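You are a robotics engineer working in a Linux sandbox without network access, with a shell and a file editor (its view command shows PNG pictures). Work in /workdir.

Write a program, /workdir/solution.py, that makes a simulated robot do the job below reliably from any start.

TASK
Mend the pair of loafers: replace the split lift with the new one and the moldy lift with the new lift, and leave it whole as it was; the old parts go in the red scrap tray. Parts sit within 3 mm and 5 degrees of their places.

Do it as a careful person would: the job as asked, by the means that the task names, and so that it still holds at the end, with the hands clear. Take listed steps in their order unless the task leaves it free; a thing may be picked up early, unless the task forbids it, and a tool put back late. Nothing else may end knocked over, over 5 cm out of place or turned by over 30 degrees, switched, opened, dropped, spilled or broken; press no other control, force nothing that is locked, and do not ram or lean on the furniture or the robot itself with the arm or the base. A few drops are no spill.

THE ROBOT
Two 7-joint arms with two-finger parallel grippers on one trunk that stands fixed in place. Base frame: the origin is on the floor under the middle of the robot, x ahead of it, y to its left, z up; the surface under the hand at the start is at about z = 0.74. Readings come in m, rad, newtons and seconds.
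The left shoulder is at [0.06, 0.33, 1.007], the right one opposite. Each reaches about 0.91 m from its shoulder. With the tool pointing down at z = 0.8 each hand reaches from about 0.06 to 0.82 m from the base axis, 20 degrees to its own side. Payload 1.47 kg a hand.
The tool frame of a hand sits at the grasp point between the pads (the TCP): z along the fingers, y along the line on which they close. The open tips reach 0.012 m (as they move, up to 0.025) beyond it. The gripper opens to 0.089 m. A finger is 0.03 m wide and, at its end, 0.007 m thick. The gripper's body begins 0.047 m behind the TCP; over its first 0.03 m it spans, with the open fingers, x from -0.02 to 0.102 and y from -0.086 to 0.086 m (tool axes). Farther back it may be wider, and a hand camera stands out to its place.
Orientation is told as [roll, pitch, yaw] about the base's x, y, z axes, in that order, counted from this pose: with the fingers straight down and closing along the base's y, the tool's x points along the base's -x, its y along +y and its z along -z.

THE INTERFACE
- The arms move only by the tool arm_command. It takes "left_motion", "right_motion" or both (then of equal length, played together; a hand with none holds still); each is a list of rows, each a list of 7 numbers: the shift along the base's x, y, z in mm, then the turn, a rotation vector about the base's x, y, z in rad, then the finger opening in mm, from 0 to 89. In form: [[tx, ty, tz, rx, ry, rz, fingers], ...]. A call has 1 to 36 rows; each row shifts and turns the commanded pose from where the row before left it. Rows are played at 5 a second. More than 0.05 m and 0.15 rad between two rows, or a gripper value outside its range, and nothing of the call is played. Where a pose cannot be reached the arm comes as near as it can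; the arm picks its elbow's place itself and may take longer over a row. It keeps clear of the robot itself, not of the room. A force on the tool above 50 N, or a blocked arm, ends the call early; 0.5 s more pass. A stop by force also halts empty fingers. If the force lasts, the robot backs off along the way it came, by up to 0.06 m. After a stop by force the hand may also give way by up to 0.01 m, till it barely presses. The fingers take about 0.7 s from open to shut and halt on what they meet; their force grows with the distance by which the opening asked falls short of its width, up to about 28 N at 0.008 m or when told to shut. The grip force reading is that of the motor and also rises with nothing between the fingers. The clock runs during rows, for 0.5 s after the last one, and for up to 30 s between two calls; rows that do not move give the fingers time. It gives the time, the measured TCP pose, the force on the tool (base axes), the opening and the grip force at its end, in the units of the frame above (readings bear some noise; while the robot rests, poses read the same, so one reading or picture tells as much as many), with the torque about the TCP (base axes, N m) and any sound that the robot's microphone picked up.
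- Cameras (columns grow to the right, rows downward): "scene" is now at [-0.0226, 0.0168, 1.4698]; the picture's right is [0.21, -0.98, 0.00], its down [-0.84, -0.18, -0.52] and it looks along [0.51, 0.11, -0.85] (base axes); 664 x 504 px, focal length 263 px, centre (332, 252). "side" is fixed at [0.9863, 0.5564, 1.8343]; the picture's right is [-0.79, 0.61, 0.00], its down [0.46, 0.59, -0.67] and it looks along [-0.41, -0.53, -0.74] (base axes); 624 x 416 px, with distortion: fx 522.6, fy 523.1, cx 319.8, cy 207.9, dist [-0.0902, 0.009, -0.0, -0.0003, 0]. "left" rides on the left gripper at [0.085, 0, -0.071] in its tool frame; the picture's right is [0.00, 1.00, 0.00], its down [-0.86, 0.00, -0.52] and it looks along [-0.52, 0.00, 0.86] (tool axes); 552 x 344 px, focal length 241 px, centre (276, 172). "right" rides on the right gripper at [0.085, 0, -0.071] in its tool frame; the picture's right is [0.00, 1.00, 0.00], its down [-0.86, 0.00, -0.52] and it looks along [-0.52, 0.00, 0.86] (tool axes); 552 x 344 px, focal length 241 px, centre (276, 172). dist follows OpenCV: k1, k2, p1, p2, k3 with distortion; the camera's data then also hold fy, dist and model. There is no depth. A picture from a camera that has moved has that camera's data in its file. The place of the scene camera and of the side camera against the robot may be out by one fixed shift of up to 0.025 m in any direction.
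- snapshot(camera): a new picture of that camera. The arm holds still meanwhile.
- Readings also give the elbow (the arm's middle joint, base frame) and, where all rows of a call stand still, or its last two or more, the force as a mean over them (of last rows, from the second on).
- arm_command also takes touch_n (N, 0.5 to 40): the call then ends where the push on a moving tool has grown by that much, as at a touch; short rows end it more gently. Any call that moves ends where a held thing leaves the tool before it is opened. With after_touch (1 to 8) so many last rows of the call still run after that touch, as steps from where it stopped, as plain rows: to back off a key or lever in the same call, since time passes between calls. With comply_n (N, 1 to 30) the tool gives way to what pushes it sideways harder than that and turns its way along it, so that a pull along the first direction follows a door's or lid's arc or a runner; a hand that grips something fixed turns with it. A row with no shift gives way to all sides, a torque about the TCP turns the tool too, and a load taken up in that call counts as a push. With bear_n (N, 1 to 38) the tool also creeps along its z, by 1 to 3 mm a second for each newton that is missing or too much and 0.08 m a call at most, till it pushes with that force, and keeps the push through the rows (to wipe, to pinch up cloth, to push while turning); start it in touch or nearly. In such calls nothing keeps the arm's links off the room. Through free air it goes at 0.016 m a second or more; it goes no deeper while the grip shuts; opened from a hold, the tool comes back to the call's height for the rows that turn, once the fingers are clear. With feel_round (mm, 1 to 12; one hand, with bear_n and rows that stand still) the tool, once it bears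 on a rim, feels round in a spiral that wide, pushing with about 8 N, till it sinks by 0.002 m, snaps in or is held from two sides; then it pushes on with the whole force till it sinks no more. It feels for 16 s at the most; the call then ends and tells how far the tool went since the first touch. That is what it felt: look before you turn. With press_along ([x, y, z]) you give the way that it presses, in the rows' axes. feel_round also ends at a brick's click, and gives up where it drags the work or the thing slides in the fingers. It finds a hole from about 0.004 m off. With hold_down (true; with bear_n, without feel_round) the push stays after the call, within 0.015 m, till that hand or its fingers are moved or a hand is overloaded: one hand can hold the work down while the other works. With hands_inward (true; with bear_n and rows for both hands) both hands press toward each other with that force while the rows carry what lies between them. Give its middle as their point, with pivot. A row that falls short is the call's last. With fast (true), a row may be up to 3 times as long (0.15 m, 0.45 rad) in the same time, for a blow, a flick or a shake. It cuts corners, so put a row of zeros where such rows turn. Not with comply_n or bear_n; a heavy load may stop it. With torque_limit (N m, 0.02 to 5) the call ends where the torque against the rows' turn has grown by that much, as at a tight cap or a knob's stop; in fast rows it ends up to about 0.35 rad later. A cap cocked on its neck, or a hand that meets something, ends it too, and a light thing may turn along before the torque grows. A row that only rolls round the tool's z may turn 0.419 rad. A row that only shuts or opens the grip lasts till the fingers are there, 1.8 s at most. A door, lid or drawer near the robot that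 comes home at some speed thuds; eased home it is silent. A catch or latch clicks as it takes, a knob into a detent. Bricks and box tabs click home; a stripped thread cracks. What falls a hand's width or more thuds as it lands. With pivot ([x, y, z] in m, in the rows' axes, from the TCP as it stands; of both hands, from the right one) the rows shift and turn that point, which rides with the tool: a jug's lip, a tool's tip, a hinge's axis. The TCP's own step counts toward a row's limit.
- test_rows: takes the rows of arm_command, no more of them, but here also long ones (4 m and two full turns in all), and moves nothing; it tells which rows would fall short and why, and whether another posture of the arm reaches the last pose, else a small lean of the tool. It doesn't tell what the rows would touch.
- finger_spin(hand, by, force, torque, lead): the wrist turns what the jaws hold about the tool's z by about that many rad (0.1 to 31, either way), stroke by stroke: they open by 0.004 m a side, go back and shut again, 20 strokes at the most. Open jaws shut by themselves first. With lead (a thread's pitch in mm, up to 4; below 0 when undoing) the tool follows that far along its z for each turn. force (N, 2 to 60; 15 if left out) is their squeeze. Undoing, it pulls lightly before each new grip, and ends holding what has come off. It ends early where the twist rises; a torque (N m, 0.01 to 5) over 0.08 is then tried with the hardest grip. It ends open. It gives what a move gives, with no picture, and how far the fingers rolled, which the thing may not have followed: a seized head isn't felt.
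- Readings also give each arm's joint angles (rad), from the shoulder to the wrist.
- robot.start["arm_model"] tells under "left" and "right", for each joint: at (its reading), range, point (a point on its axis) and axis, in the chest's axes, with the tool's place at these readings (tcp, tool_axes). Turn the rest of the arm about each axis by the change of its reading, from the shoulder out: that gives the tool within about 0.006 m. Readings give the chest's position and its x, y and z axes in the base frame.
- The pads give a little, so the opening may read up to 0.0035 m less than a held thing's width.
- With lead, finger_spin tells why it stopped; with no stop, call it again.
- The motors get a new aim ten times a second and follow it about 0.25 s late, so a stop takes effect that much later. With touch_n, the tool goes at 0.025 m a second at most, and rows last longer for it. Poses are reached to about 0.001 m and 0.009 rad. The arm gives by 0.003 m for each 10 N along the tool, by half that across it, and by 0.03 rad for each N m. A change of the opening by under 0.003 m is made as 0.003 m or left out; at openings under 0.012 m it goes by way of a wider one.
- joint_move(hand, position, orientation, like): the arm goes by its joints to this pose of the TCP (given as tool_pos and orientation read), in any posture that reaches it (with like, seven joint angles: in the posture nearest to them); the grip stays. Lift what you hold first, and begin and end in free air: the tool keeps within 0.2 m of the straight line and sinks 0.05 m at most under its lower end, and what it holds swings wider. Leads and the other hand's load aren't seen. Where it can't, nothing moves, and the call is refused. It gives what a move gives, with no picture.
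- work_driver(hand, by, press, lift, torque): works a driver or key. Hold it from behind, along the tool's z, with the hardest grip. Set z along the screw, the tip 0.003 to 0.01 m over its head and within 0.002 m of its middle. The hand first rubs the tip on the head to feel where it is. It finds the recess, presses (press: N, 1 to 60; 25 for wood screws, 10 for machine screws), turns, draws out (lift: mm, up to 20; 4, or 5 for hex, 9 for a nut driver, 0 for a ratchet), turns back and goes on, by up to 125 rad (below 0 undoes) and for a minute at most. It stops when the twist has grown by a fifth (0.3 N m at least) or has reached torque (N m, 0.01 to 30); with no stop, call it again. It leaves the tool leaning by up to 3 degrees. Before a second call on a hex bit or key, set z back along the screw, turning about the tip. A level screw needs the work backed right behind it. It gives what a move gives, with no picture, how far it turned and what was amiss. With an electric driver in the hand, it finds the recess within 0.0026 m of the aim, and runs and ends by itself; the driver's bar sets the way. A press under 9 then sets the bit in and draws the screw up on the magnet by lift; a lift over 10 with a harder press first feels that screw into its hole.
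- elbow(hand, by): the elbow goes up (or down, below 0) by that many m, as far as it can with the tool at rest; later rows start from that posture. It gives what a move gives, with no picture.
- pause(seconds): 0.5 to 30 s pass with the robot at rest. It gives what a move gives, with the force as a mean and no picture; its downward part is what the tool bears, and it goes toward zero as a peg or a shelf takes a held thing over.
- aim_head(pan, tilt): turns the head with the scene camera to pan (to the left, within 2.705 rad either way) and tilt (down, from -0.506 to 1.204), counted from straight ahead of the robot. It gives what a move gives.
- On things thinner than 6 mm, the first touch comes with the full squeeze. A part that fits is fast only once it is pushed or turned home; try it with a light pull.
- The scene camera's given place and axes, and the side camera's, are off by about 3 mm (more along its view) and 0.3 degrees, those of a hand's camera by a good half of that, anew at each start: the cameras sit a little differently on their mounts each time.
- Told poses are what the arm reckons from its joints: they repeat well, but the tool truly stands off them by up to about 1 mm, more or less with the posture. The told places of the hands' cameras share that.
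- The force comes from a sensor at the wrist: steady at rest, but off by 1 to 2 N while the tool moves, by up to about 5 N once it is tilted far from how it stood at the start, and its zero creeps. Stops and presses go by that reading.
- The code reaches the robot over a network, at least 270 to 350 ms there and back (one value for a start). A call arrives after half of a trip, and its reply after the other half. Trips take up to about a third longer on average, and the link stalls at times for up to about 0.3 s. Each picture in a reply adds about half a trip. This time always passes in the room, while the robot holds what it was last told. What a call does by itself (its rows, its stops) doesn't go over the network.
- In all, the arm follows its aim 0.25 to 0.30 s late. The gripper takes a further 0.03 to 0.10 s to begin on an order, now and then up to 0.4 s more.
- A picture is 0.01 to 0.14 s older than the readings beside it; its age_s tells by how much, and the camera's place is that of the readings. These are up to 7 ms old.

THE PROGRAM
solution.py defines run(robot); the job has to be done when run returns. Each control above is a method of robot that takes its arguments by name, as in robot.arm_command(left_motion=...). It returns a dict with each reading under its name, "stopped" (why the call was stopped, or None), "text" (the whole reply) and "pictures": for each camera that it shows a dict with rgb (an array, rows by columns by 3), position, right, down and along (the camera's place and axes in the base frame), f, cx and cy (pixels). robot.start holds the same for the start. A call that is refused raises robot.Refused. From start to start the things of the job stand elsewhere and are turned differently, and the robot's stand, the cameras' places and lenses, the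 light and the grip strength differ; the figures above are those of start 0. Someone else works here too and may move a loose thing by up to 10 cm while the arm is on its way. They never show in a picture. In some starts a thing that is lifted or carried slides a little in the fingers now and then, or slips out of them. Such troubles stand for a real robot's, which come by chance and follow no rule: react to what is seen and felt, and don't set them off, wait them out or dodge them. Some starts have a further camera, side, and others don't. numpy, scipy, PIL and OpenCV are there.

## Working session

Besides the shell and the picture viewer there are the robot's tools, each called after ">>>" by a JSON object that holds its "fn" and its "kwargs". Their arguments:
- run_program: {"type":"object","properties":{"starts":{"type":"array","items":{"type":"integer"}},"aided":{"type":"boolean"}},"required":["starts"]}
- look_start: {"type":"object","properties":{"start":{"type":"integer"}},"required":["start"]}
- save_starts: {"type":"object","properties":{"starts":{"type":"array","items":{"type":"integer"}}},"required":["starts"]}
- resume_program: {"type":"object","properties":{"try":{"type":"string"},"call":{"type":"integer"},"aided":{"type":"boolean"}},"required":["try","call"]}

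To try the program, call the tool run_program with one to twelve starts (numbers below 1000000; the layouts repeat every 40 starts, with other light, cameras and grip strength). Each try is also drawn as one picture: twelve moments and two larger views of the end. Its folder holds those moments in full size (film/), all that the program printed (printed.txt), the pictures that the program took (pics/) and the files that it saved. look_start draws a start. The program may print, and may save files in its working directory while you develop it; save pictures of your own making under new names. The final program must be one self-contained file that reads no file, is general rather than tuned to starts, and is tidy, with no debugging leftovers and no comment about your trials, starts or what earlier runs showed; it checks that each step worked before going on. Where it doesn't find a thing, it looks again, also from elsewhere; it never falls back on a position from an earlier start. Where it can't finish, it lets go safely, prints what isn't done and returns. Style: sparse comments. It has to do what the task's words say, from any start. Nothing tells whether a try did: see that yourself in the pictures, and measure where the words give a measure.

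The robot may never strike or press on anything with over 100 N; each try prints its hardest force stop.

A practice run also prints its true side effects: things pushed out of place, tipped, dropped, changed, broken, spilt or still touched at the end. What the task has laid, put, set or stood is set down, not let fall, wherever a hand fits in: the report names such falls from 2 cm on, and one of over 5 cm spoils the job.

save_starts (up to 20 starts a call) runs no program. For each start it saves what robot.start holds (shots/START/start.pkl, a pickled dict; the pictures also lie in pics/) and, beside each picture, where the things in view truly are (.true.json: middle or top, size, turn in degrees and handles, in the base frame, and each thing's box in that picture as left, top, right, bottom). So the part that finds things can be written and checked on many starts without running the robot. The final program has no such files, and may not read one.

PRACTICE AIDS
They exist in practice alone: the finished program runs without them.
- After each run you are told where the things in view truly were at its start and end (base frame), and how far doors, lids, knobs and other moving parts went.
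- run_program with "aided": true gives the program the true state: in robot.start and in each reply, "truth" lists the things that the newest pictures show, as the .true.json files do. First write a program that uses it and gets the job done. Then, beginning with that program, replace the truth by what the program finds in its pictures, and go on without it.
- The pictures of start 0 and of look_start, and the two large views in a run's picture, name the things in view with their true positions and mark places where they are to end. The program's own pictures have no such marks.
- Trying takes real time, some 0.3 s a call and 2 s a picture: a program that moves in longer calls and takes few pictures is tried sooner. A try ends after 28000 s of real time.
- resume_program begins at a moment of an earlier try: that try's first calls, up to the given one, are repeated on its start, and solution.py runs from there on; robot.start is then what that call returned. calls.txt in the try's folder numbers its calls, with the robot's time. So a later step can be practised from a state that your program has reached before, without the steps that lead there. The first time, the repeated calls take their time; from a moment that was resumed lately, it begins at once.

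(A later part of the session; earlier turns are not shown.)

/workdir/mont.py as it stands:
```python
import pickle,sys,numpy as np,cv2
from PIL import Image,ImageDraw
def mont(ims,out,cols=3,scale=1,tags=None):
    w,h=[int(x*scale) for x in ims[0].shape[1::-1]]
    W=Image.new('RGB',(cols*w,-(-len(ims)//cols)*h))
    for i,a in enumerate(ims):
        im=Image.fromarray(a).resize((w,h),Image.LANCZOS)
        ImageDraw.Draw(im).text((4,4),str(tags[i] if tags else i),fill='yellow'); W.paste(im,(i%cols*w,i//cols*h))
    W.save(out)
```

View /workdir/v/a.png

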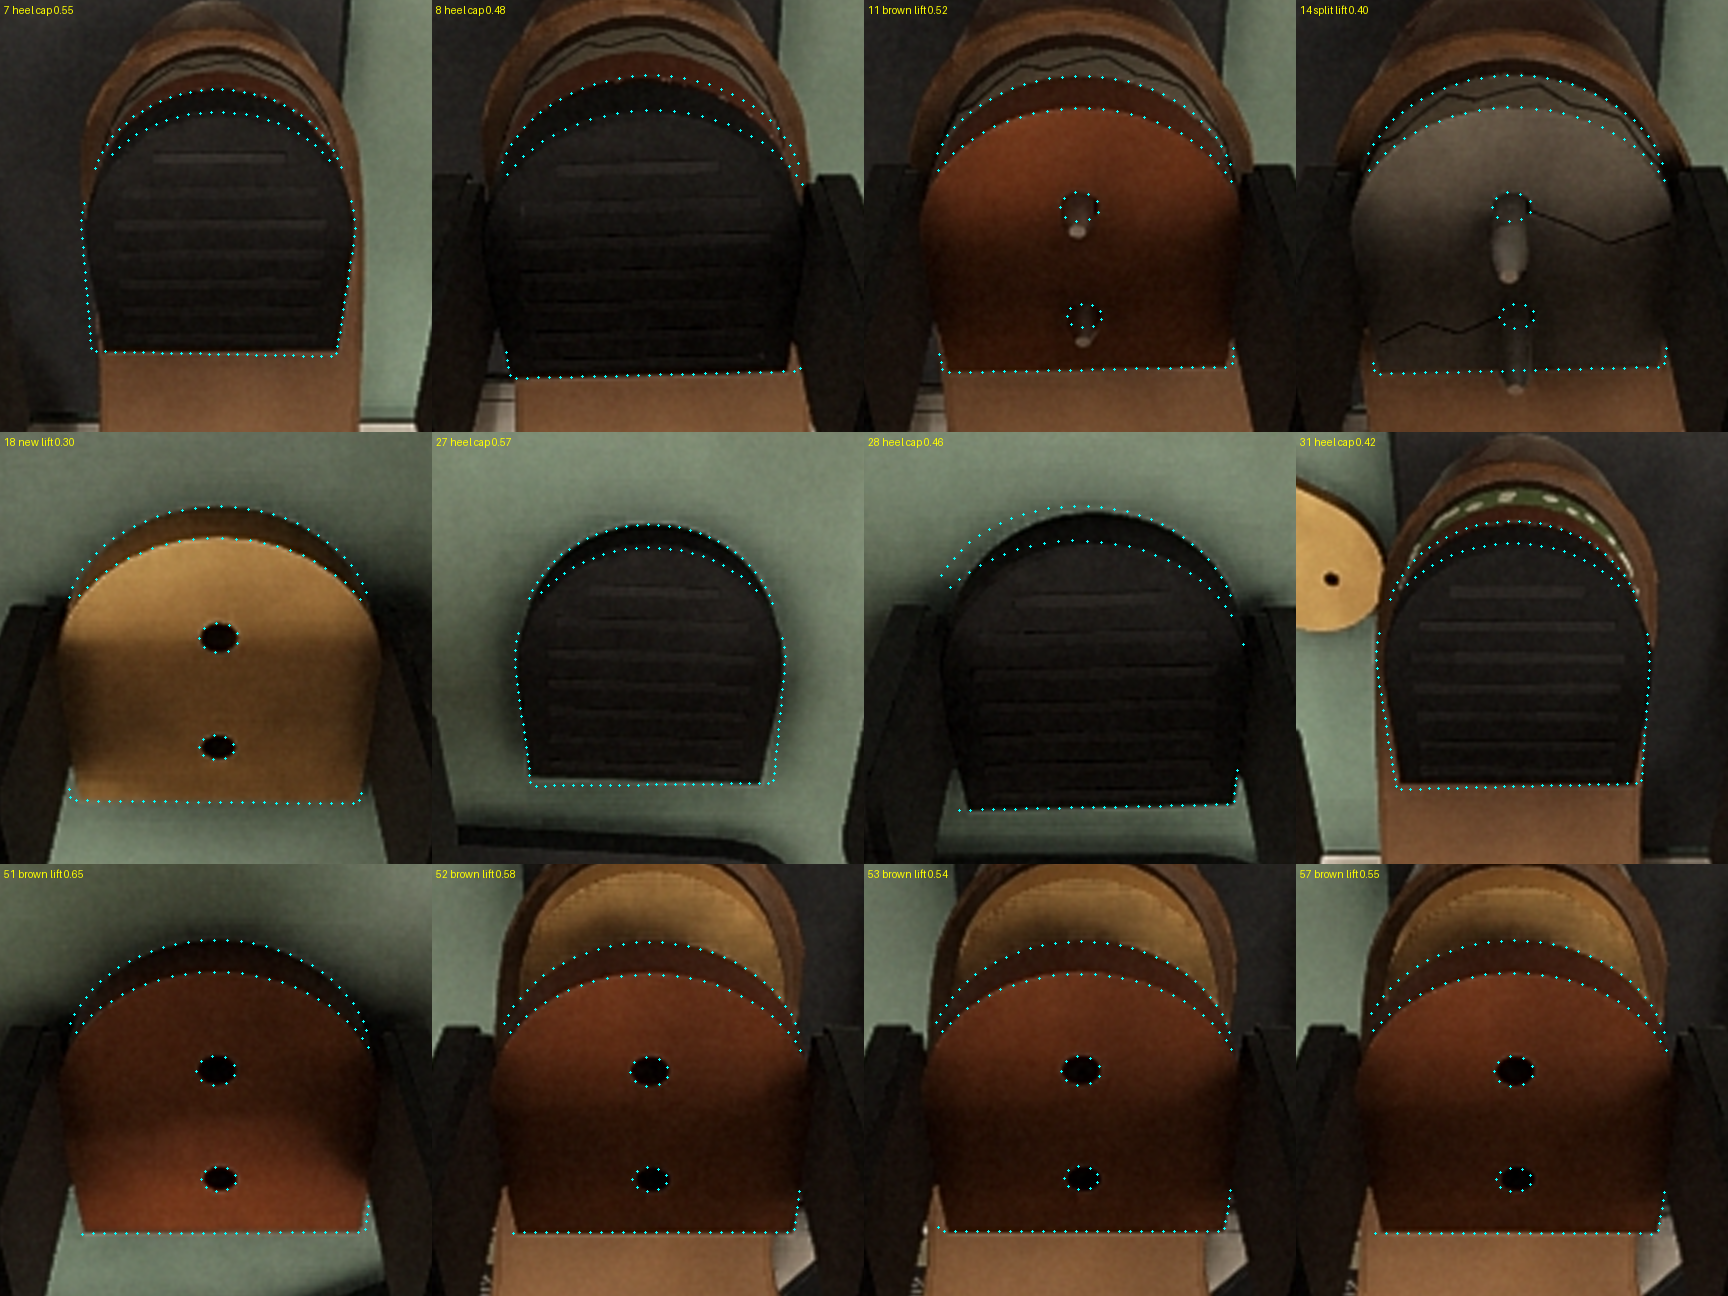

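```bash
cd /workdir; cat build.sh; wc -l p*.py dbg.py dev.py; cat p1_base.py p2_arm.py
```

```text
cd /workdir; cat p[0-9]_*.py > clean.py; if [ "$1" = final ]; then cp clean.py solution.py; else cat clean.py dbg.py > solution.py; fi; python -c "exec(open('/workdir/solution.py').read())"
  183 p1_base.py
  142 p2_arm.py
   59 p3_view.py
  129 p4_fit.py
  120 p5_find.py
  110 p6_room.py
  360 p7_job.py
   60 dbg.py
   41 dev.py
 1204 total
"""Re-heel a pair of loafers: swap the bad lift of each heel for a new one and scrap the old ones."""
import copy

import cv2
import numpy as np
from scipy import ndimage
from scipy.spatial.transform import Rotation

UP = np.array([0.0, 0.0, 1.0])
FINGERS_DOWN = np.diag([-1.0, 1.0, -1.0])
HANDS = ("left", "right")
FREEDOMS = ("x", "y", "z", "pitch", "roll", "yaw")
TABLE = 0.74
LENS = np.array([0.085, 0.0, -0.071])
STRETCH = 0.638

# A tint is lightness, warmth and greenness of the log colour; the ranges are counted from the bench top's tint.
TINT = np.array([[1 / 3, 1 / 3, 1 / 3], [1.133, 0.133, -0.867], [-0.5, 1.0, -0.5]], np.float32)
COLOURS = {
    "bench": ((-0.9, 0.2), (-0.25, 0.15), (-0.04, 0.12)),
    "dark": ((-4.0, -0.7), (-2.0, 0.0), (-0.25, 0.1)),
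    "tray": ((-2.5, 0.2), (0.1, 2.5), (-1.5, -0.26)),
    "heel cap": ((-4.0, -0.65), (-2.0, -0.1), (-0.25, 0.06)),
    "brown lift": ((-2.0, -0.2), (0.3, 1.5), (-0.33, -0.05)),
    "new lift": ((-0.8, 0.5), (0.17, 1.1), (-0.08, 0.18)),
    "moldy lift": ((-1.5, -0.1), (-0.4, 0.4), (0.06, 0.5)),
    "split lift": ((-1.6, -0.15), (-0.4, 0.3), (-0.2, 0.0)),
}


class Trouble(Exception):
    """A step that could not be completed."""


class Slipped(Trouble):
    """The part has left the fingers."""


def wrap(angle):
    return (angle + np.pi) % (2 * np.pi) - np.pi


def turn(vector):
    return Rotation.from_rotvec(vector).as_matrix()


def about_z(angle):
    c, s = np.cos(angle), np.sin(angle)
    return np.array([[c, -s, 0.0], [s, c, 0.0], [0.0, 0.0, 1.0]])


def box(xs, ys, zs):
    return np.array([[x, y, z] for x in xs for y in ys for z in zs])


def mesh(xs, ys, z=0.0):
    x, y = np.meshgrid(xs, ys)
    return np.stack([x, y, np.full_like(x, z)], axis=-1)


def prism(outline, *levels):
    return np.array([[x, y, z] for z in levels for x, y in outline])


def tip_reach(opening):
    """How far the fingertips stand beyond the TCP; the fingers swing on 55 mm links."""
    return np.sqrt(0.055 ** 2 - (opening / 2 - 0.0095) ** 2) - 0.0298


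class Pose:
    """A place and axes: of a thing (the middle of its underside) or of the tool."""

    def __init__(self, place, axes):
        self.place, self.axes = np.array(place, float), axes

    @classmethod
    def flat(cls, place, yaw):
        return cls(place, about_z(yaw))

    @classmethod
    def hand(cls, place, yaw, lean=0.0):
        """Fingers down, leaning about the closing line; a positive lean raises the camera."""
        return cls(place, about_z(yaw) @ FINGERS_DOWN @ turn([0.0, lean, 0.0]))

    @property
    def yaw(self):
        return np.arctan2(-self.axes[0, 1], self.axes[1, 1])

    @property
    def lean(self):
        return np.arctan2(self.axes[2, 0], -self.axes[2, 2])

    def to_world(self, points):
        return np.asarray(points) @ self.axes.T + self.place

    def to_local(self, points):
        return (np.asarray(points) - self.place) @ self.axes

    def __matmul__(self, other):
        return Pose(self.to_world(other.place), self.axes @ other.axes)

    def inverse(self):
        return Pose(-self.place @ self.axes, self.axes.T)

    def moved(self, by):
        """Shifted and turned along and about its own axes."""
        return Pose(self.to_world(by[:3]), self.axes @ turn(by[3:]))

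    def shifted(self, by):
        return Pose(self.place + by, self.axes)

    def at_height(self, z):
        return Pose([*self.place[:2], z], self.axes)

    def distance(self, other):
        return np.linalg.norm((self.place - other.place)[:2])


class Chain:
    """Kinematics of one arm, with the elbow kept above the line from shoulder to wrist."""

    def __init__(self, model, origin, axes):
        self.at = np.array(model["at"])
        self.range = np.array(model["range"])
        self.points = np.array(model["point"]) @ axes + origin
        self.axes = np.array(model["axis"]) @ axes
        self.axes /= np.linalg.norm(self.axes, axis=1, keepdims=True)
        self.tool = Pose(np.array(model["tcp"]) @ axes + origin,
                         Rotation.from_matrix((np.array(model["tool_axes"]) @ axes).T).as_matrix())
        self.shoulder = self.points[0]
        self.sense = np.sign(self.axes[0, 2])
        self.room = max(self.sprawl(self.at) - 0.015, 0.47)

    def forward(self, joints):
        link = Pose(np.zeros(3), np.eye(3))
        points, axes = [], []
        for point, axis, step in zip(self.points, self.axes, turn(self.axes * (joints - self.at)[:, None])):
            points.append(link.to_world(point))
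            axes.append(link.axes @ axis)
            link = link @ Pose(point - step @ point, step)
        return link @ self.tool, np.array(points), np.array(axes)

    def sprawl(self, joints):
        """How far the elbow's housing stands out to the side; beyond its first place there may be furniture."""
        _, points, axes = self.forward(joints)
        return -self.sense * points[3, 1] + 0.11 * abs(axes[3, 1]) + 0.045 * np.sqrt(max(0, 1 - axes[3, 1] ** 2))

    def bearing(self, place):
        return np.arctan2(place[1] - self.shoulder[1], place[0] - self.shoulder[0])

    def stretch(self, pose):
        """Distance from the shoulder to the wrist's bend."""
        x, y, z = pose.to_local(self.shoulder)
        return np.hypot(z + 0.247, np.hypot(x, y) - 0.076)

    def drawn_in(self, pose):
        """The pose, brought as much nearer to the shoulder as is needed to reach it."""
        inward = -about_z(self.bearing(pose.place))[:, 0]
        for _ in range(200):
            if self.stretch(pose) <= STRETCH:
                break
            pose = pose.shifted(0.001 * inward)
        return pose

    def solve(self, pose, margin=0.35):
        """Joint angles for a pose, or None where it is not comfortably in reach."""
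        if not 0.17 < self.stretch(pose) <= STRETCH:
            return None
        joints = np.array([self.sense * self.bearing(pose.to_world([0, 0, -0.247])), 0.3, 0, 1.7, 0, 1.4, 0])
        joints[6] = self.sense * wrap(self.forward(joints)[0].yaw - pose.yaw)
        free = [0, 1, 3, 4, 5, 6]
        for _ in range(60):
            tool, points, spins = self.forward(joints)
            miss = np.r_[pose.place - tool.place, 0.3 * Rotation.from_matrix(pose.axes @ tool.axes.T).as_rotvec()]
            if np.linalg.norm(miss) < 1e-4:
                joints[6] = wrap(joints[6])
                inside = np.all((joints > self.range[:, 0] + 0.05) & (joints < self.range[:, 1] - 0.05))
                easy = abs(joints[6]) < 3.1 - margin and self.sprawl(joints) < self.room - 0.03 * (margin - 0.35)
                return joints if inside and easy else None
            jac = np.c_[np.cross(spins, tool.place - points), 0.3 * spins].T[:, free]
            step = jac.T @ np.linalg.solve(jac @ jac.T + 1e-4 * np.eye(6), miss)
            joints[free] += step * min(1.0, 0.4 / np.abs(step).max())
        return None


class Arm:
    """One arm: keeps track of the commanded pose and turns goals into rows."""

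    def __init__(self, robot, name):
        self.robot, self.name = robot, name
        self.state = robot.start
        self.chain = Chain(self.state["arm_model"][name], np.array(self.state["chest position"]),
                           np.array(self.state["chest axes"]))
        self.aim = self.tool
        self.aperture = 0.089
        self.holding = False
        self.sounds = []
        self.bench_tint = None
        self.lens_error = 0.0
        self.idle_force = np.zeros(3)

    def read(self, what):
        return np.array(self.state[f"{self.name}_{what}"])

    @property
    def tool(self):
        return Pose(self.read("tool_pos"), Rotation.from_euler("xyz", self.read("orientation")).as_matrix() @ FINGERS_DOWN)

    @property
    def opening(self):
        return float(self.read("opening"))

    def look(self):
        view = View(self.robot.snapshot(camera=self.name)["pictures"][self.name], self.tool, self.opening)
        view.eye -= self.lens_error * self.tool.axes[:, 1]
        if self.bench_tint is not None:
            view.tint -= self.bench_tint
        return view

    def reaches(self, pose):
        """Whether the hand can work at that pose and come straight down to it."""
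        return all(self.chain.solve(pose.shifted(rise * UP)) is not None for rise in (0.1, 0.0))

    def play(self, poses, **options):
        """Pass through the poses, one row each. Returns why the arm stopped early, or None."""
        for first in range(0, len(poses), 36):
            origin, rows = self.aim, []
            for pose in poses[first:first + 36]:
                spin = Rotation.from_matrix(pose.axes @ self.aim.axes.T).as_rotvec()
                rows.append([*(1000 * (pose.place - self.aim.place)).tolist(), *spin.tolist(), 1000 * float(self.aperture)])
                self.aim = pose
            self.state = self.robot.arm_command(**{f"{self.name}_motion": rows}, **options)
            self.sounds.append(str(self.state.get("heard")))
            stopped = self.state["stopped"] or ("out of reach" if "out of reach" in self.state["text"] else None)
            if stopped and "on the row's line" in stopped:
                line = self.aim.place - origin.place
                self.aim = origin.shifted(line * ((self.tool.place - origin.place) @ line) / max(line @ line, 1e-12))
            elif stopped:
                self.aim = self.tool
            self.check_hold()
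            if stopped:
                return stopped
        return None

    def check_hold(self):
        if self.holding and self.opening < 0.045:
            self.holding = False
            raise Slipped(f"a part slipped out of the {self.name} hand")

    def shift(self, by, step=0.02, **options):
        count = max(1, int(np.ceil(np.linalg.norm(by) / step)))
        return self.play([self.aim.shifted(by * (k + 1) / count) for k in range(count)], **options)

    def lower(self, z, force, step=0.005):
        """Go straight down to a height or a touch. Returns how far above that height the tool ends."""
        self.shift((z - self.aim.place[2]) * UP, step, touch_n=force)
        return self.tool.place[2] - z

    def settle(self):
        """Stand still for a moment and return the mean force on the tool."""
        self.play([self.aim] * 3)
        return self.read("force")

    def fingers(self, aperture):
        self.aperture, self.idle_force = aperture, self.read("force")
        self.play([self.aim] * 4)
        return self.opening

    def go(self, goal):
        """A short straight move, eased at both ends."""
        spin = Rotation.from_matrix(self.aim.axes.T @ goal.axes).as_rotvec()
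        span = np.r_[self.aim.to_local(goal.place), spin]
        count = int(np.ceil(max(np.linalg.norm(span[:3]) / 0.03, np.linalg.norm(spin) / 0.12, 0.1))) + 1
        speed = np.r_[0.5, np.ones(count - 2), 0.5]
        stopped = self.play([self.chain.drawn_in(self.aim.moved(share * span)) for share in np.cumsum(speed) / speed.sum()])
        if stopped:
            raise Trouble(f"the {self.name} arm stopped on its way: {stopped}")

    def posture(self, pose):
        joints = self.chain.solve(self.chain.drawn_in(pose), margin=0.1)
        if joints is None:
            raise Trouble(f"the {self.name} hand cannot reach {np.round(pose.place, 3)}")
        return joints

    def sweep(self, start, goal):
        """The poses that the tool passes on a swing."""
        return [self.chain.forward(joints)[0] for joints in np.linspace(self.posture(start), self.posture(goal), 30)]

    def swing(self, goal):
        """A long move; going by the joints keeps the elbow up and in."""
        self.jump(self.posture(goal))

    def viewpoint(self, eye, target):
        """A pose that brings the camera near the eye point, with the target in plain view above the fingers."""
        options = []
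        inward = -about_z(self.chain.bearing(eye))[:, 0]
        for yaw in np.arange(0, 2 * np.pi, np.pi / 8):
            for lean in (0.0, 0.15, 0.3, 0.45):
                tool = Pose.hand(eye, yaw, lean).moved([*-LENS, 0, 0, 0])
                for back in (0.0, 0.03, -0.03, 0.06, -0.06, 0.1, -0.1, 0.15, 0.2):
                    sight = target - eye - back * inward
                    askew = np.arccos(np.clip(sight @ tool.axes @ [-0.42, 0.0, 0.907] / np.linalg.norm(sight), -1, 1))
                    cost = abs(back) / 0.03 + (askew / 0.25) ** 2 + 0.7 * abs(wrap(yaw - self.aim.yaw))
                    options.append((cost, tool.shifted(back * inward)))
        options.sort(key=lambda option: option[0])
        return next((tool for _, tool in options if self.chain.solve(tool) is not None), self.aim)

    def jump(self, joints):
        tool = self.chain.forward(joints)[0]
        angles = Rotation.from_matrix(tool.axes @ FINGERS_DOWN).as_euler("xyz")
        self.state = self.robot.joint_move(hand=self.name, position=tool.place.tolist(), orientation=angles.tolist(),
                                           like=joints.tolist())
        self.aim = self.tool if self.state["stopped"] else tool
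        self.check_hold()
        if self.state["stopped"]:
            raise Trouble(f"the {self.name} arm stopped on its way: {self.state['stopped']}")

    def rest(self):
        """Wait high in front of the shoulder, elbow in, out of the other arm's way."""
        self.jump(np.array([0.3, 0.1, 0.0, 0.9, 0.0, 1.1, 0.0]))

    def wake(self):
        """Come over the bench, fingers down and the last joint in the middle of its range."""
        bearing = 0.5 * self.chain.sense
        self.swing(Pose.hand(self.chain.shoulder + about_z(bearing) @ [0.5, 0, 0.07], bearing + np.pi))
```

```bash
cd /workdir; cat p3_view.py p4_fit.py p5_find.py
```

```text
def matches(tint, kind):
    low, high = np.array(COLOURS[kind]).T
    return np.all((tint > low) & (tint < high), axis=-1)


class View:
    """A hand camera's picture, with the fingers masked out."""

    def __init__(self, picture, tool, opening):
        self.eye = np.array(picture["position"], float)
        self.axes = np.array([picture["right"], picture["down"], picture["along"]], float)
        self.focal, self.centre = picture["f"], np.array([picture["cx"], picture["cy"]]) - 0.5
        self.rgb = np.asarray(picture["rgb"], np.float32)
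        self.tone = np.sqrt(cv2.GaussianBlur(self.rgb, (0, 0), 0.7) + 4)
        self.tint = np.log(cv2.GaussianBlur(self.rgb, (0, 0), 1.0) + 4) @ TINT.T
        self.clear = np.ones(self.rgb.shape[:2], np.float32)
        half, tip = opening / 2, tip_reach(opening)
        for side in (-1, 1):
            for ys, zs in (((0, 0.009), (-0.03, 0.002)), ((0, 0.016), (-0.06, -0.022)), ((0, 0.042), (-0.075, -0.046))):
                self.hide(tool.to_world(box((-0.018, 0.018), side * (half + np.array(ys)), tip + np.array(zs))))

    def paint(self, image, points, value):
        cv2.fillConvexPoly(image, cv2.convexHull(np.round(self.project(points)).astype(np.int32)), value)

    def hide(self, points):
        self.paint(self.clear, points, 0.0)

    def project(self, points):
        seen = (points - self.eye) @ self.axes.T
        return np.clip(self.centre + self.focal * seen[..., :2] / np.maximum(seen[..., 2:], 1e-3), -9999, 9999)

    @staticmethod
    def read(image, pixels):
        grid = pixels.reshape(-1, pixels.shape[-2], 2).astype(np.float32)
        values = cv2.remap(image, grid, None, cv2.INTER_LINEAR, borderMode=cv2.BORDER_CONSTANT)
        return values.reshape(pixels.shape[:-1] + image.shape[2:])

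    def sample(self, image, points):
        return self.read(image, self.project(points))

    def sees(self, points):
        return self.sample(self.clear, points) > 0.99

    def colour(self, points):
        """Median tint at those of the points that are in view; not a number if too few are."""
        seen = self.sees(points)
        return np.median(self.sample(self.tint, points)[seen], axis=0) if seen.sum() >= 5 else np.full(3, np.nan)

    def shows(self, kind):
        """Where the picture has that kind's colour; the tint must have been set against the bench top's."""
        return (matches(self.tint, kind) * self.clear).astype(np.float32)

    def silhouette(self, kind):
        """The same view with no edges but those round that kind's colour."""
        view = copy.copy(self)
        view.tone = 8 * cv2.GaussianBlur(self.shows(kind), (0, 0), 1.0)[..., None]
        return view


class Shape:
    """Edges of a thing: points, their tangents, and the way the wall faces for edges at a wall's foot."""

    def __init__(self, *loops):
        self.points, self.tangents, self.facing, self.wall = (np.concatenate(column) for column in zip(*loops))

    def visible(self, view, pose):
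        """The edge points worth matching in that view, with their normals in the picture."""
        points = pose.to_world(self.points)
        pixels = view.project(points)
        along = view.project(pose.to_world(self.points + 1e-3 * self.tangents)) - pixels
        normals = along[:, ::-1] * [1, -1] / np.maximum(np.linalg.norm(along, axis=1, keepdims=True), 1e-9)
        outward = pose.axes @ np.cross(self.tangents, UP).T
        wall_seen = np.einsum("ij,ji->i", view.eye - points, outward) > 0
        foot = view.project(pose.to_world(self.points - self.wall[:, None] * UP))
        crowded = wall_seen & (self.wall > 0) & (np.abs(np.sum((foot - pixels) * normals, axis=1)) < 3.5)
        keep = view.sees(points) & np.where(self.facing, wall_seen, ~crowded)
        return self.points[keep], normals[keep]


def loop(corners, z, step=0.002, foot=False, wall=0.0):
    """Evenly spaced edge points round an anticlockwise polygon."""
    corners = np.asarray(corners, float)
    sides = np.roll(corners, -1, axis=0) - corners
    lengths = np.linalg.norm(sides, axis=1)
    ends = np.cumsum(lengths)
    count = int(round(ends[-1] / step))
    run = (np.arange(count) + 0.5) * ends[-1] / count
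    side = np.searchsorted(ends, run)
    tangents = sides[side] / lengths[side, None]
    points = corners[side] + tangents * (run - ends[side] + lengths[side])[:, None]
    return np.c_[points, np.full(count, z)], np.c_[tangents, np.zeros(count)], np.full(count, foot), np.full(count, wall)


def rectangle(x0, x1, y0, y1):
    return np.array([[x0, y0], [x1, y0], [x1, y1], [x0, y1]])


def arc(centre, radius, first, last, count):
    angles = np.linspace(first, last, count)
    return np.c_[np.cos(angles), np.sin(angles)] * radius + centre


def slab(outline, height, step=0.002):
    return loop(outline, height, step, wall=height), loop(outline, 0.0, step, foot=True)


def edge_profiles(view, pixels, normals, radius):
    offsets = np.arange(-radius - 0.5, radius + 0.51, 0.5)
    tones = view.read(view.tone, pixels[:, None] + normals[:, None] * offsets[:, None])
    return offsets[1:-1], np.linalg.norm(tones[:, 2:] - tones[:, :-2], axis=2)


def search(view, shape, pose, **ranges):
    """The best edge match on a grid of shifts (x, y, z) and turns (pitch, roll, yaw) round a pose."""
    points, normals = shape.visible(view, pose)
    if len(points) < 15:
        return pose
    grids = np.meshgrid(*(ranges.get(name, [0.0]) for name in FREEDOMS), indexing="ij")
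    moves = np.stack(grids, axis=-1).reshape(-1, 6)
    moved = np.einsum("mij,nj->mni", turn(moves[:, 3:]), points) + moves[:, None, :3]
    pixels = view.project(pose.to_world(moved))
    slope = np.linalg.norm(view.read(view.tone, pixels + normals) - view.read(view.tone, pixels - normals), axis=2)
    slope *= (view.read(view.clear, pixels + normals) > 0.99) & (view.read(view.clear, pixels - normals) > 0.99)
    return pose.moved(moves[np.argmax(np.mean(slope / (slope + 2.0), axis=1))])


def fit(views, shape, pose, radii=(3, 2, 2, 1.5), **spread):
    """Pull a pose onto the pictures' edges; spread names what may change, and by about how much.

    Returns the pose and the share of the outline that found a sharp edge.
    """
    free = [FREEDOMS.index(name) for name in spread]
    stiffness = np.diag(1 / np.array(list(spread.values())) ** 2)
    total, support = np.zeros(len(free)), 0.0
    for radius in radii:
        rows, misses, weights = [], [], []
        for view in views:
            points, normals = shape.visible(view, pose)
            if len(points) < 8:
                continue
            pixels = view.project(pose.to_world(points))
            offsets, slope = edge_profiles(view, pixels, normals, radius + 0.5)
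            best = 1 + np.argmax((slope * np.exp(-0.5 * (offsets / (1.2 * radius)) ** 2))[:, 1:-1], axis=1)
            before, peak, after = (slope[np.arange(len(best)), best + k] for k in (-1, 0, 1))
            crest = np.clip(0.25 * (after - before) / np.maximum(2 * peak - before - after, 1e-3), -0.5, 0.5)
            misses.append(offsets[best] + crest)
            weights.append(peak ** 2 / (peak ** 2 + 0.3) * (peak > 0.9 * np.maximum(before, after)))
            nudged = [view.project(pose.moved(1e-4 * np.eye(6)[k]).to_world(points)) for k in free]
            rows.append(np.sum((np.array(nudged) - pixels) * normals, axis=2).T / 1e-4)
        if not rows:
            return pose, 0.0
        rows, misses, weights = np.concatenate(rows), np.concatenate(misses), np.concatenate(weights)
        step = np.zeros(len(free))
        for scale in (radius, 0.6 * radius, 0.35 * radius):
            trust = weights / (1 + ((misses - rows @ step) / scale) ** 2) ** 2
            step = np.linalg.solve(rows.T * trust @ rows + stiffness, rows.T @ (trust * misses) - stiffness @ total)
        total += step
        move = np.zeros(6)
        move[free] = step
        pose = pose.moved(move)
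        support = np.mean(weights * (np.abs(misses - rows @ step) < 1.0))
    return pose, support


def stencil(res, half, yaw, *regions):
    """A top-view kernel from (polygon, weight) pairs, later ones painted over earlier ones."""
    count = int(half / res)
    kernel = np.zeros((2 * count + 1, 2 * count + 1), np.float32)
    for polygon, weight in regions:
        corners = (polygon @ about_z(yaw)[:2, :2].T / res + count) * 16
        cv2.fillPoly(kernel, [np.round(corners).astype(np.int32)], weight, shift=4)
    return kernel


def peaks(image, grid, half, regions, turns, count):
    """Best matches in a top view of: mean over the +1 regions less mean over the -1 regions."""
    res = grid[0, 1, 0] - grid[0, 0, 0]
    scores = []
    for yaw in turns:
        kernel = stencil(res, half, yaw, *regions)
        kernel = (kernel > 0) / np.sum(kernel > 0) - (kernel < 0) / np.sum(kernel < 0)
        scores.append(cv2.filter2D(image.astype(np.float32), -1, kernel.astype(np.float32), borderType=cv2.BORDER_CONSTANT))
    best, which = np.max(scores, axis=0), np.argmax(scores, axis=0)
    rows, columns = np.nonzero((best == ndimage.maximum_filter(best, int(half / res))) & (best > 0.05))
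    order = np.argsort(-best[rows, columns])[:count]
    return [(best[r, c], Pose.flat(grid[r, c], turns[which[r, c]])) for r, c in zip(rows[order], columns[order])]


# Parts: origin under the middle, +y towards the round end. Stand: origin on the bench between the heels, +y rearward.
OUTLINE = np.r_[[[-0.026, -0.028], [0.026, -0.028]], arc([0, 0.002], 0.026, 0, np.pi, 33)]
HOLES = ([0.0, 0.010], [0.0, -0.014])
LIFT, CAP = 0.009, 0.010
HEELS = (-0.068, 0.068)
SEAT = 0.098
PLATE = rectangle(-0.11, 0.11, -0.17, 0.078)
LABEL = rectangle(-0.08, 0.08, 0.041, 0.074)
PLATE_TOP = 0.011
SHOE = np.array([[0.03, 0.03], [0.027, -0.05], [0.016, -0.12], [0.016, -0.2], [0.045, -0.228], [0.085, -0.228],
                 [0.112, -0.19], [0.114, -0.12], [0.106, -0.05], [0.105, 0.02], [0.09, 0.043], [0.048, 0.043]])
TRAY = rectangle(-0.075, 0.075, -0.045, 0.045)
TRAY_FLOOR, TRAY_RIM = 0.004, 0.024

FACE = mesh([-0.018, -0.012, -0.007, 0.007, 0.012, 0.018], np.linspace(-0.022, 0.016, 8)).reshape(-1, 3)
HALO = loop(OUTLINE * 1.33, 0.0, 0.006)[0][:, :2]
AROUND_STAND = np.array([p for p in mesh(np.arange(-0.19, 0.24, 0.01), np.arange(-0.12, 0.21, 0.01)).reshape(-1, 3)
                         if abs(p[0]) > 0.125 or p[1] > 0.09])
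STAND_SHAPE = Shape(loop(LABEL, PLATE_TOP, 0.004), *(loop(OUTLINE + [x, 0], SEAT + 2 * LIFT + CAP, 0.004) for x in HEELS))
TRAY_SHAPE = Shape(loop(TRAY, TRAY_RIM, 0.004, wall=TRAY_RIM), loop(TRAY, 0.0, 0.004, foot=True))
LIFT_SHAPE = Shape(*slab(OUTLINE, LIFT), *(loop(arc(hole, 0.003, 0, 2 * np.pi, 17)[:-1], LIFT) for hole in HOLES))
CAP_SHAPE = Shape(*slab(OUTLINE, CAP))


def thickness(kind):
    return CAP if kind == "heel cap" else LIFT


def shape_of(kind):
    return CAP_SHAPE if kind == "heel cap" else LIFT_SHAPE


def grid_round(centre, half, res, z):
    steps = np.arange(-half, half + res / 2, res)
    return mesh(centre[0] + steps, centre[1] + steps, z)


def find_stand(view):
    """The stand, told by its light label on a dark plate with two soles and two black caps beyond it."""
    grid = grid_round(view.eye, 0.5, 0.004, TABLE + PLATE_TOP)
    lightness = (view.sample(view.tint, grid)[..., 0] - np.median(view.tint[..., 0])) * view.sees(grid)
    middle = LABEL.mean(axis=0)
    regions = (rectangle(-0.108, 0.108, 0.02, 0.078) - middle, -1), (LABEL - middle, 1)
    for _, label in peaks(lightness, grid, 0.12, regions, np.arange(0, 2 * np.pi, np.pi / 36), 6):
        for half_turn in (0, np.pi):
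            pose = label.moved([0, 0, -PLATE_TOP, 0, 0, half_turn]).moved([0, -middle[1], 0, 0, 0, 0])
            pose = search(view, STAND_SHAPE, pose, x=np.linspace(-0.006, 0.006, 5), y=np.linspace(-0.009, 0.009, 7),
                          yaw=np.linspace(-0.06, 0.06, 5))
            pose, support = fit([view], STAND_SHAPE, pose, x=0.01, y=0.01, yaw=0.1)
            paper = view.colour(pose.to_world(FACE * [3.5, 0.7, 1] + [0, 0.06, PLATE_TOP]))
            caps, soles = (np.array([view.colour(pose.to_world(FACE + [x, y, z])) for x in HEELS]) - paper
                           for y, z in ((0, SEAT + 2 * LIFT + CAP), (-0.07, SEAT)))
            if support > 0.55 and np.all(caps[:, 0] < -0.85) and np.all((soles - caps)[:, 1] > 0.45):
                return pose
    return None


def find_tray(view):
    """The red tray and how well its edges matched, or None."""
    grid = grid_round(view.eye, 0.4, 0.003, TABLE + TRAY_RIM / 2)
    red = view.sample(view.shows("tray"), grid)
    regions = (TRAY * [1.2, 1.33], -1), (TRAY, 1)
    view = view.silhouette("tray")
    found = []
    for score, pose in peaks(red, grid, 0.11, regions, np.arange(0, np.pi, np.pi / 30), 2):
        steps = np.linspace(-0.012, 0.012, 13)
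        pose = search(view, TRAY_SHAPE, pose.moved([0, 0, -TRAY_RIM / 2, 0, 0, 0]), x=steps, y=steps, yaw=steps[::2] * 8)
        pose, support = fit([view], TRAY_SHAPE, pose, x=0.01, y=0.01, yaw=0.1)
        if score > 0.35 and support > 0.4:
            found.append((score * support * view.sees(pose.to_world(TRAY_SHAPE.points)).mean(), pose))
    return max(found, key=lambda item: item[0], default=None)


def refine(view, kind, pose, slack=0.004, swing=0.18):
    """Fit a part that lies flat near a pose. Returns a quality from 0 to 1, and the pose."""
    shape = shape_of(kind)
    steps = np.linspace(-slack, slack, 2 * round(slack / 0.0014) + 1)
    pose = search(view, shape, pose, x=steps, y=steps, yaw=np.linspace(-swing, swing, 2 * round(swing / 0.06) + 1))
    pose, support = fit([view], shape, pose, x=0.005, y=0.005, yaw=0.1)
    face = pose.to_world(FACE + thickness(kind) * UP)
    halo = pose.to_world(prism(HALO, thickness(kind) / 2))
    alike = np.abs(view.sample(view.tint, halo) - view.colour(face)) < [0.25, 0.15, 0.07]
    in_view = view.sees(pose.to_world(shape.points)).mean()
    coloured = np.mean(view.sample(view.shows(kind), face))
    return support * np.sqrt(in_view * coloured) * (1 - np.all(alike, axis=1).mean()), pose


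def find_parts(view, kind, centre, half, level=TABLE):
    """Parts of that kind that lie flat at a level within a square, as (quality, pose), best first."""
    grid = grid_round(centre, half + 0.05, 0.002, level + thickness(kind))
    top = view.sample(view.shows(kind), grid)
    matched = peaks(top, grid, 0.05, ((OUTLINE * 1.3, -1), (OUTLINE, 1)), np.arange(0, 2 * np.pi, np.pi / 12), 5)
    found = [refine(view, kind, pose.at_height(level)) for score, pose in matched if score > 0.35]
    return sorted((item for item in found if item[0] > 0.35), key=lambda item: -item[0])


def locate(views, kind, stand):
    """Poses of the loose parts of that kind on which several views agree, best first."""
    found = sorted((item for view in views for item in find_parts(view, kind, stand.place, 0.33)), key=lambda item: -item[0])
    scored = []
    for _, pose in found:
        if all(pose.distance(other) > 0.035 for _, other in scored):
            qualities = sorted(refine(view, kind, pose)[0] for view in views)
            scored.append(((2 * qualities[-1] + qualities[-2]) / 3, pose))
    return [pose for quality, pose in sorted(scored, key=lambda item: -item[0]) if quality > 0.42]


def greenness(views, seat):
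    """How green the back of a heel is; it tells the moldy one from the split one."""
    wall = seat.to_world(prism(arc([0, 0.002], 0.026, 0.7, np.pi - 0.7, 15), *np.linspace(0, 2 * LIFT, 10))).reshape(10, 15, 3)
    greens = [np.max(np.mean(view.sample(view.tint, wall)[..., 2], axis=1)) for view in views
              if view.sees(wall).all() and seat.to_local(view.eye)[1] > 0.1]
    return np.mean(greens) if greens else 0.0


def kind_of_lift(view, pose):
    _, warmth, green = view.colour(pose.to_world(FACE + LIFT * UP))
    return "moldy lift" if green > 0.03 else "brown lift" if warmth > 0.3 else "split lift"
```

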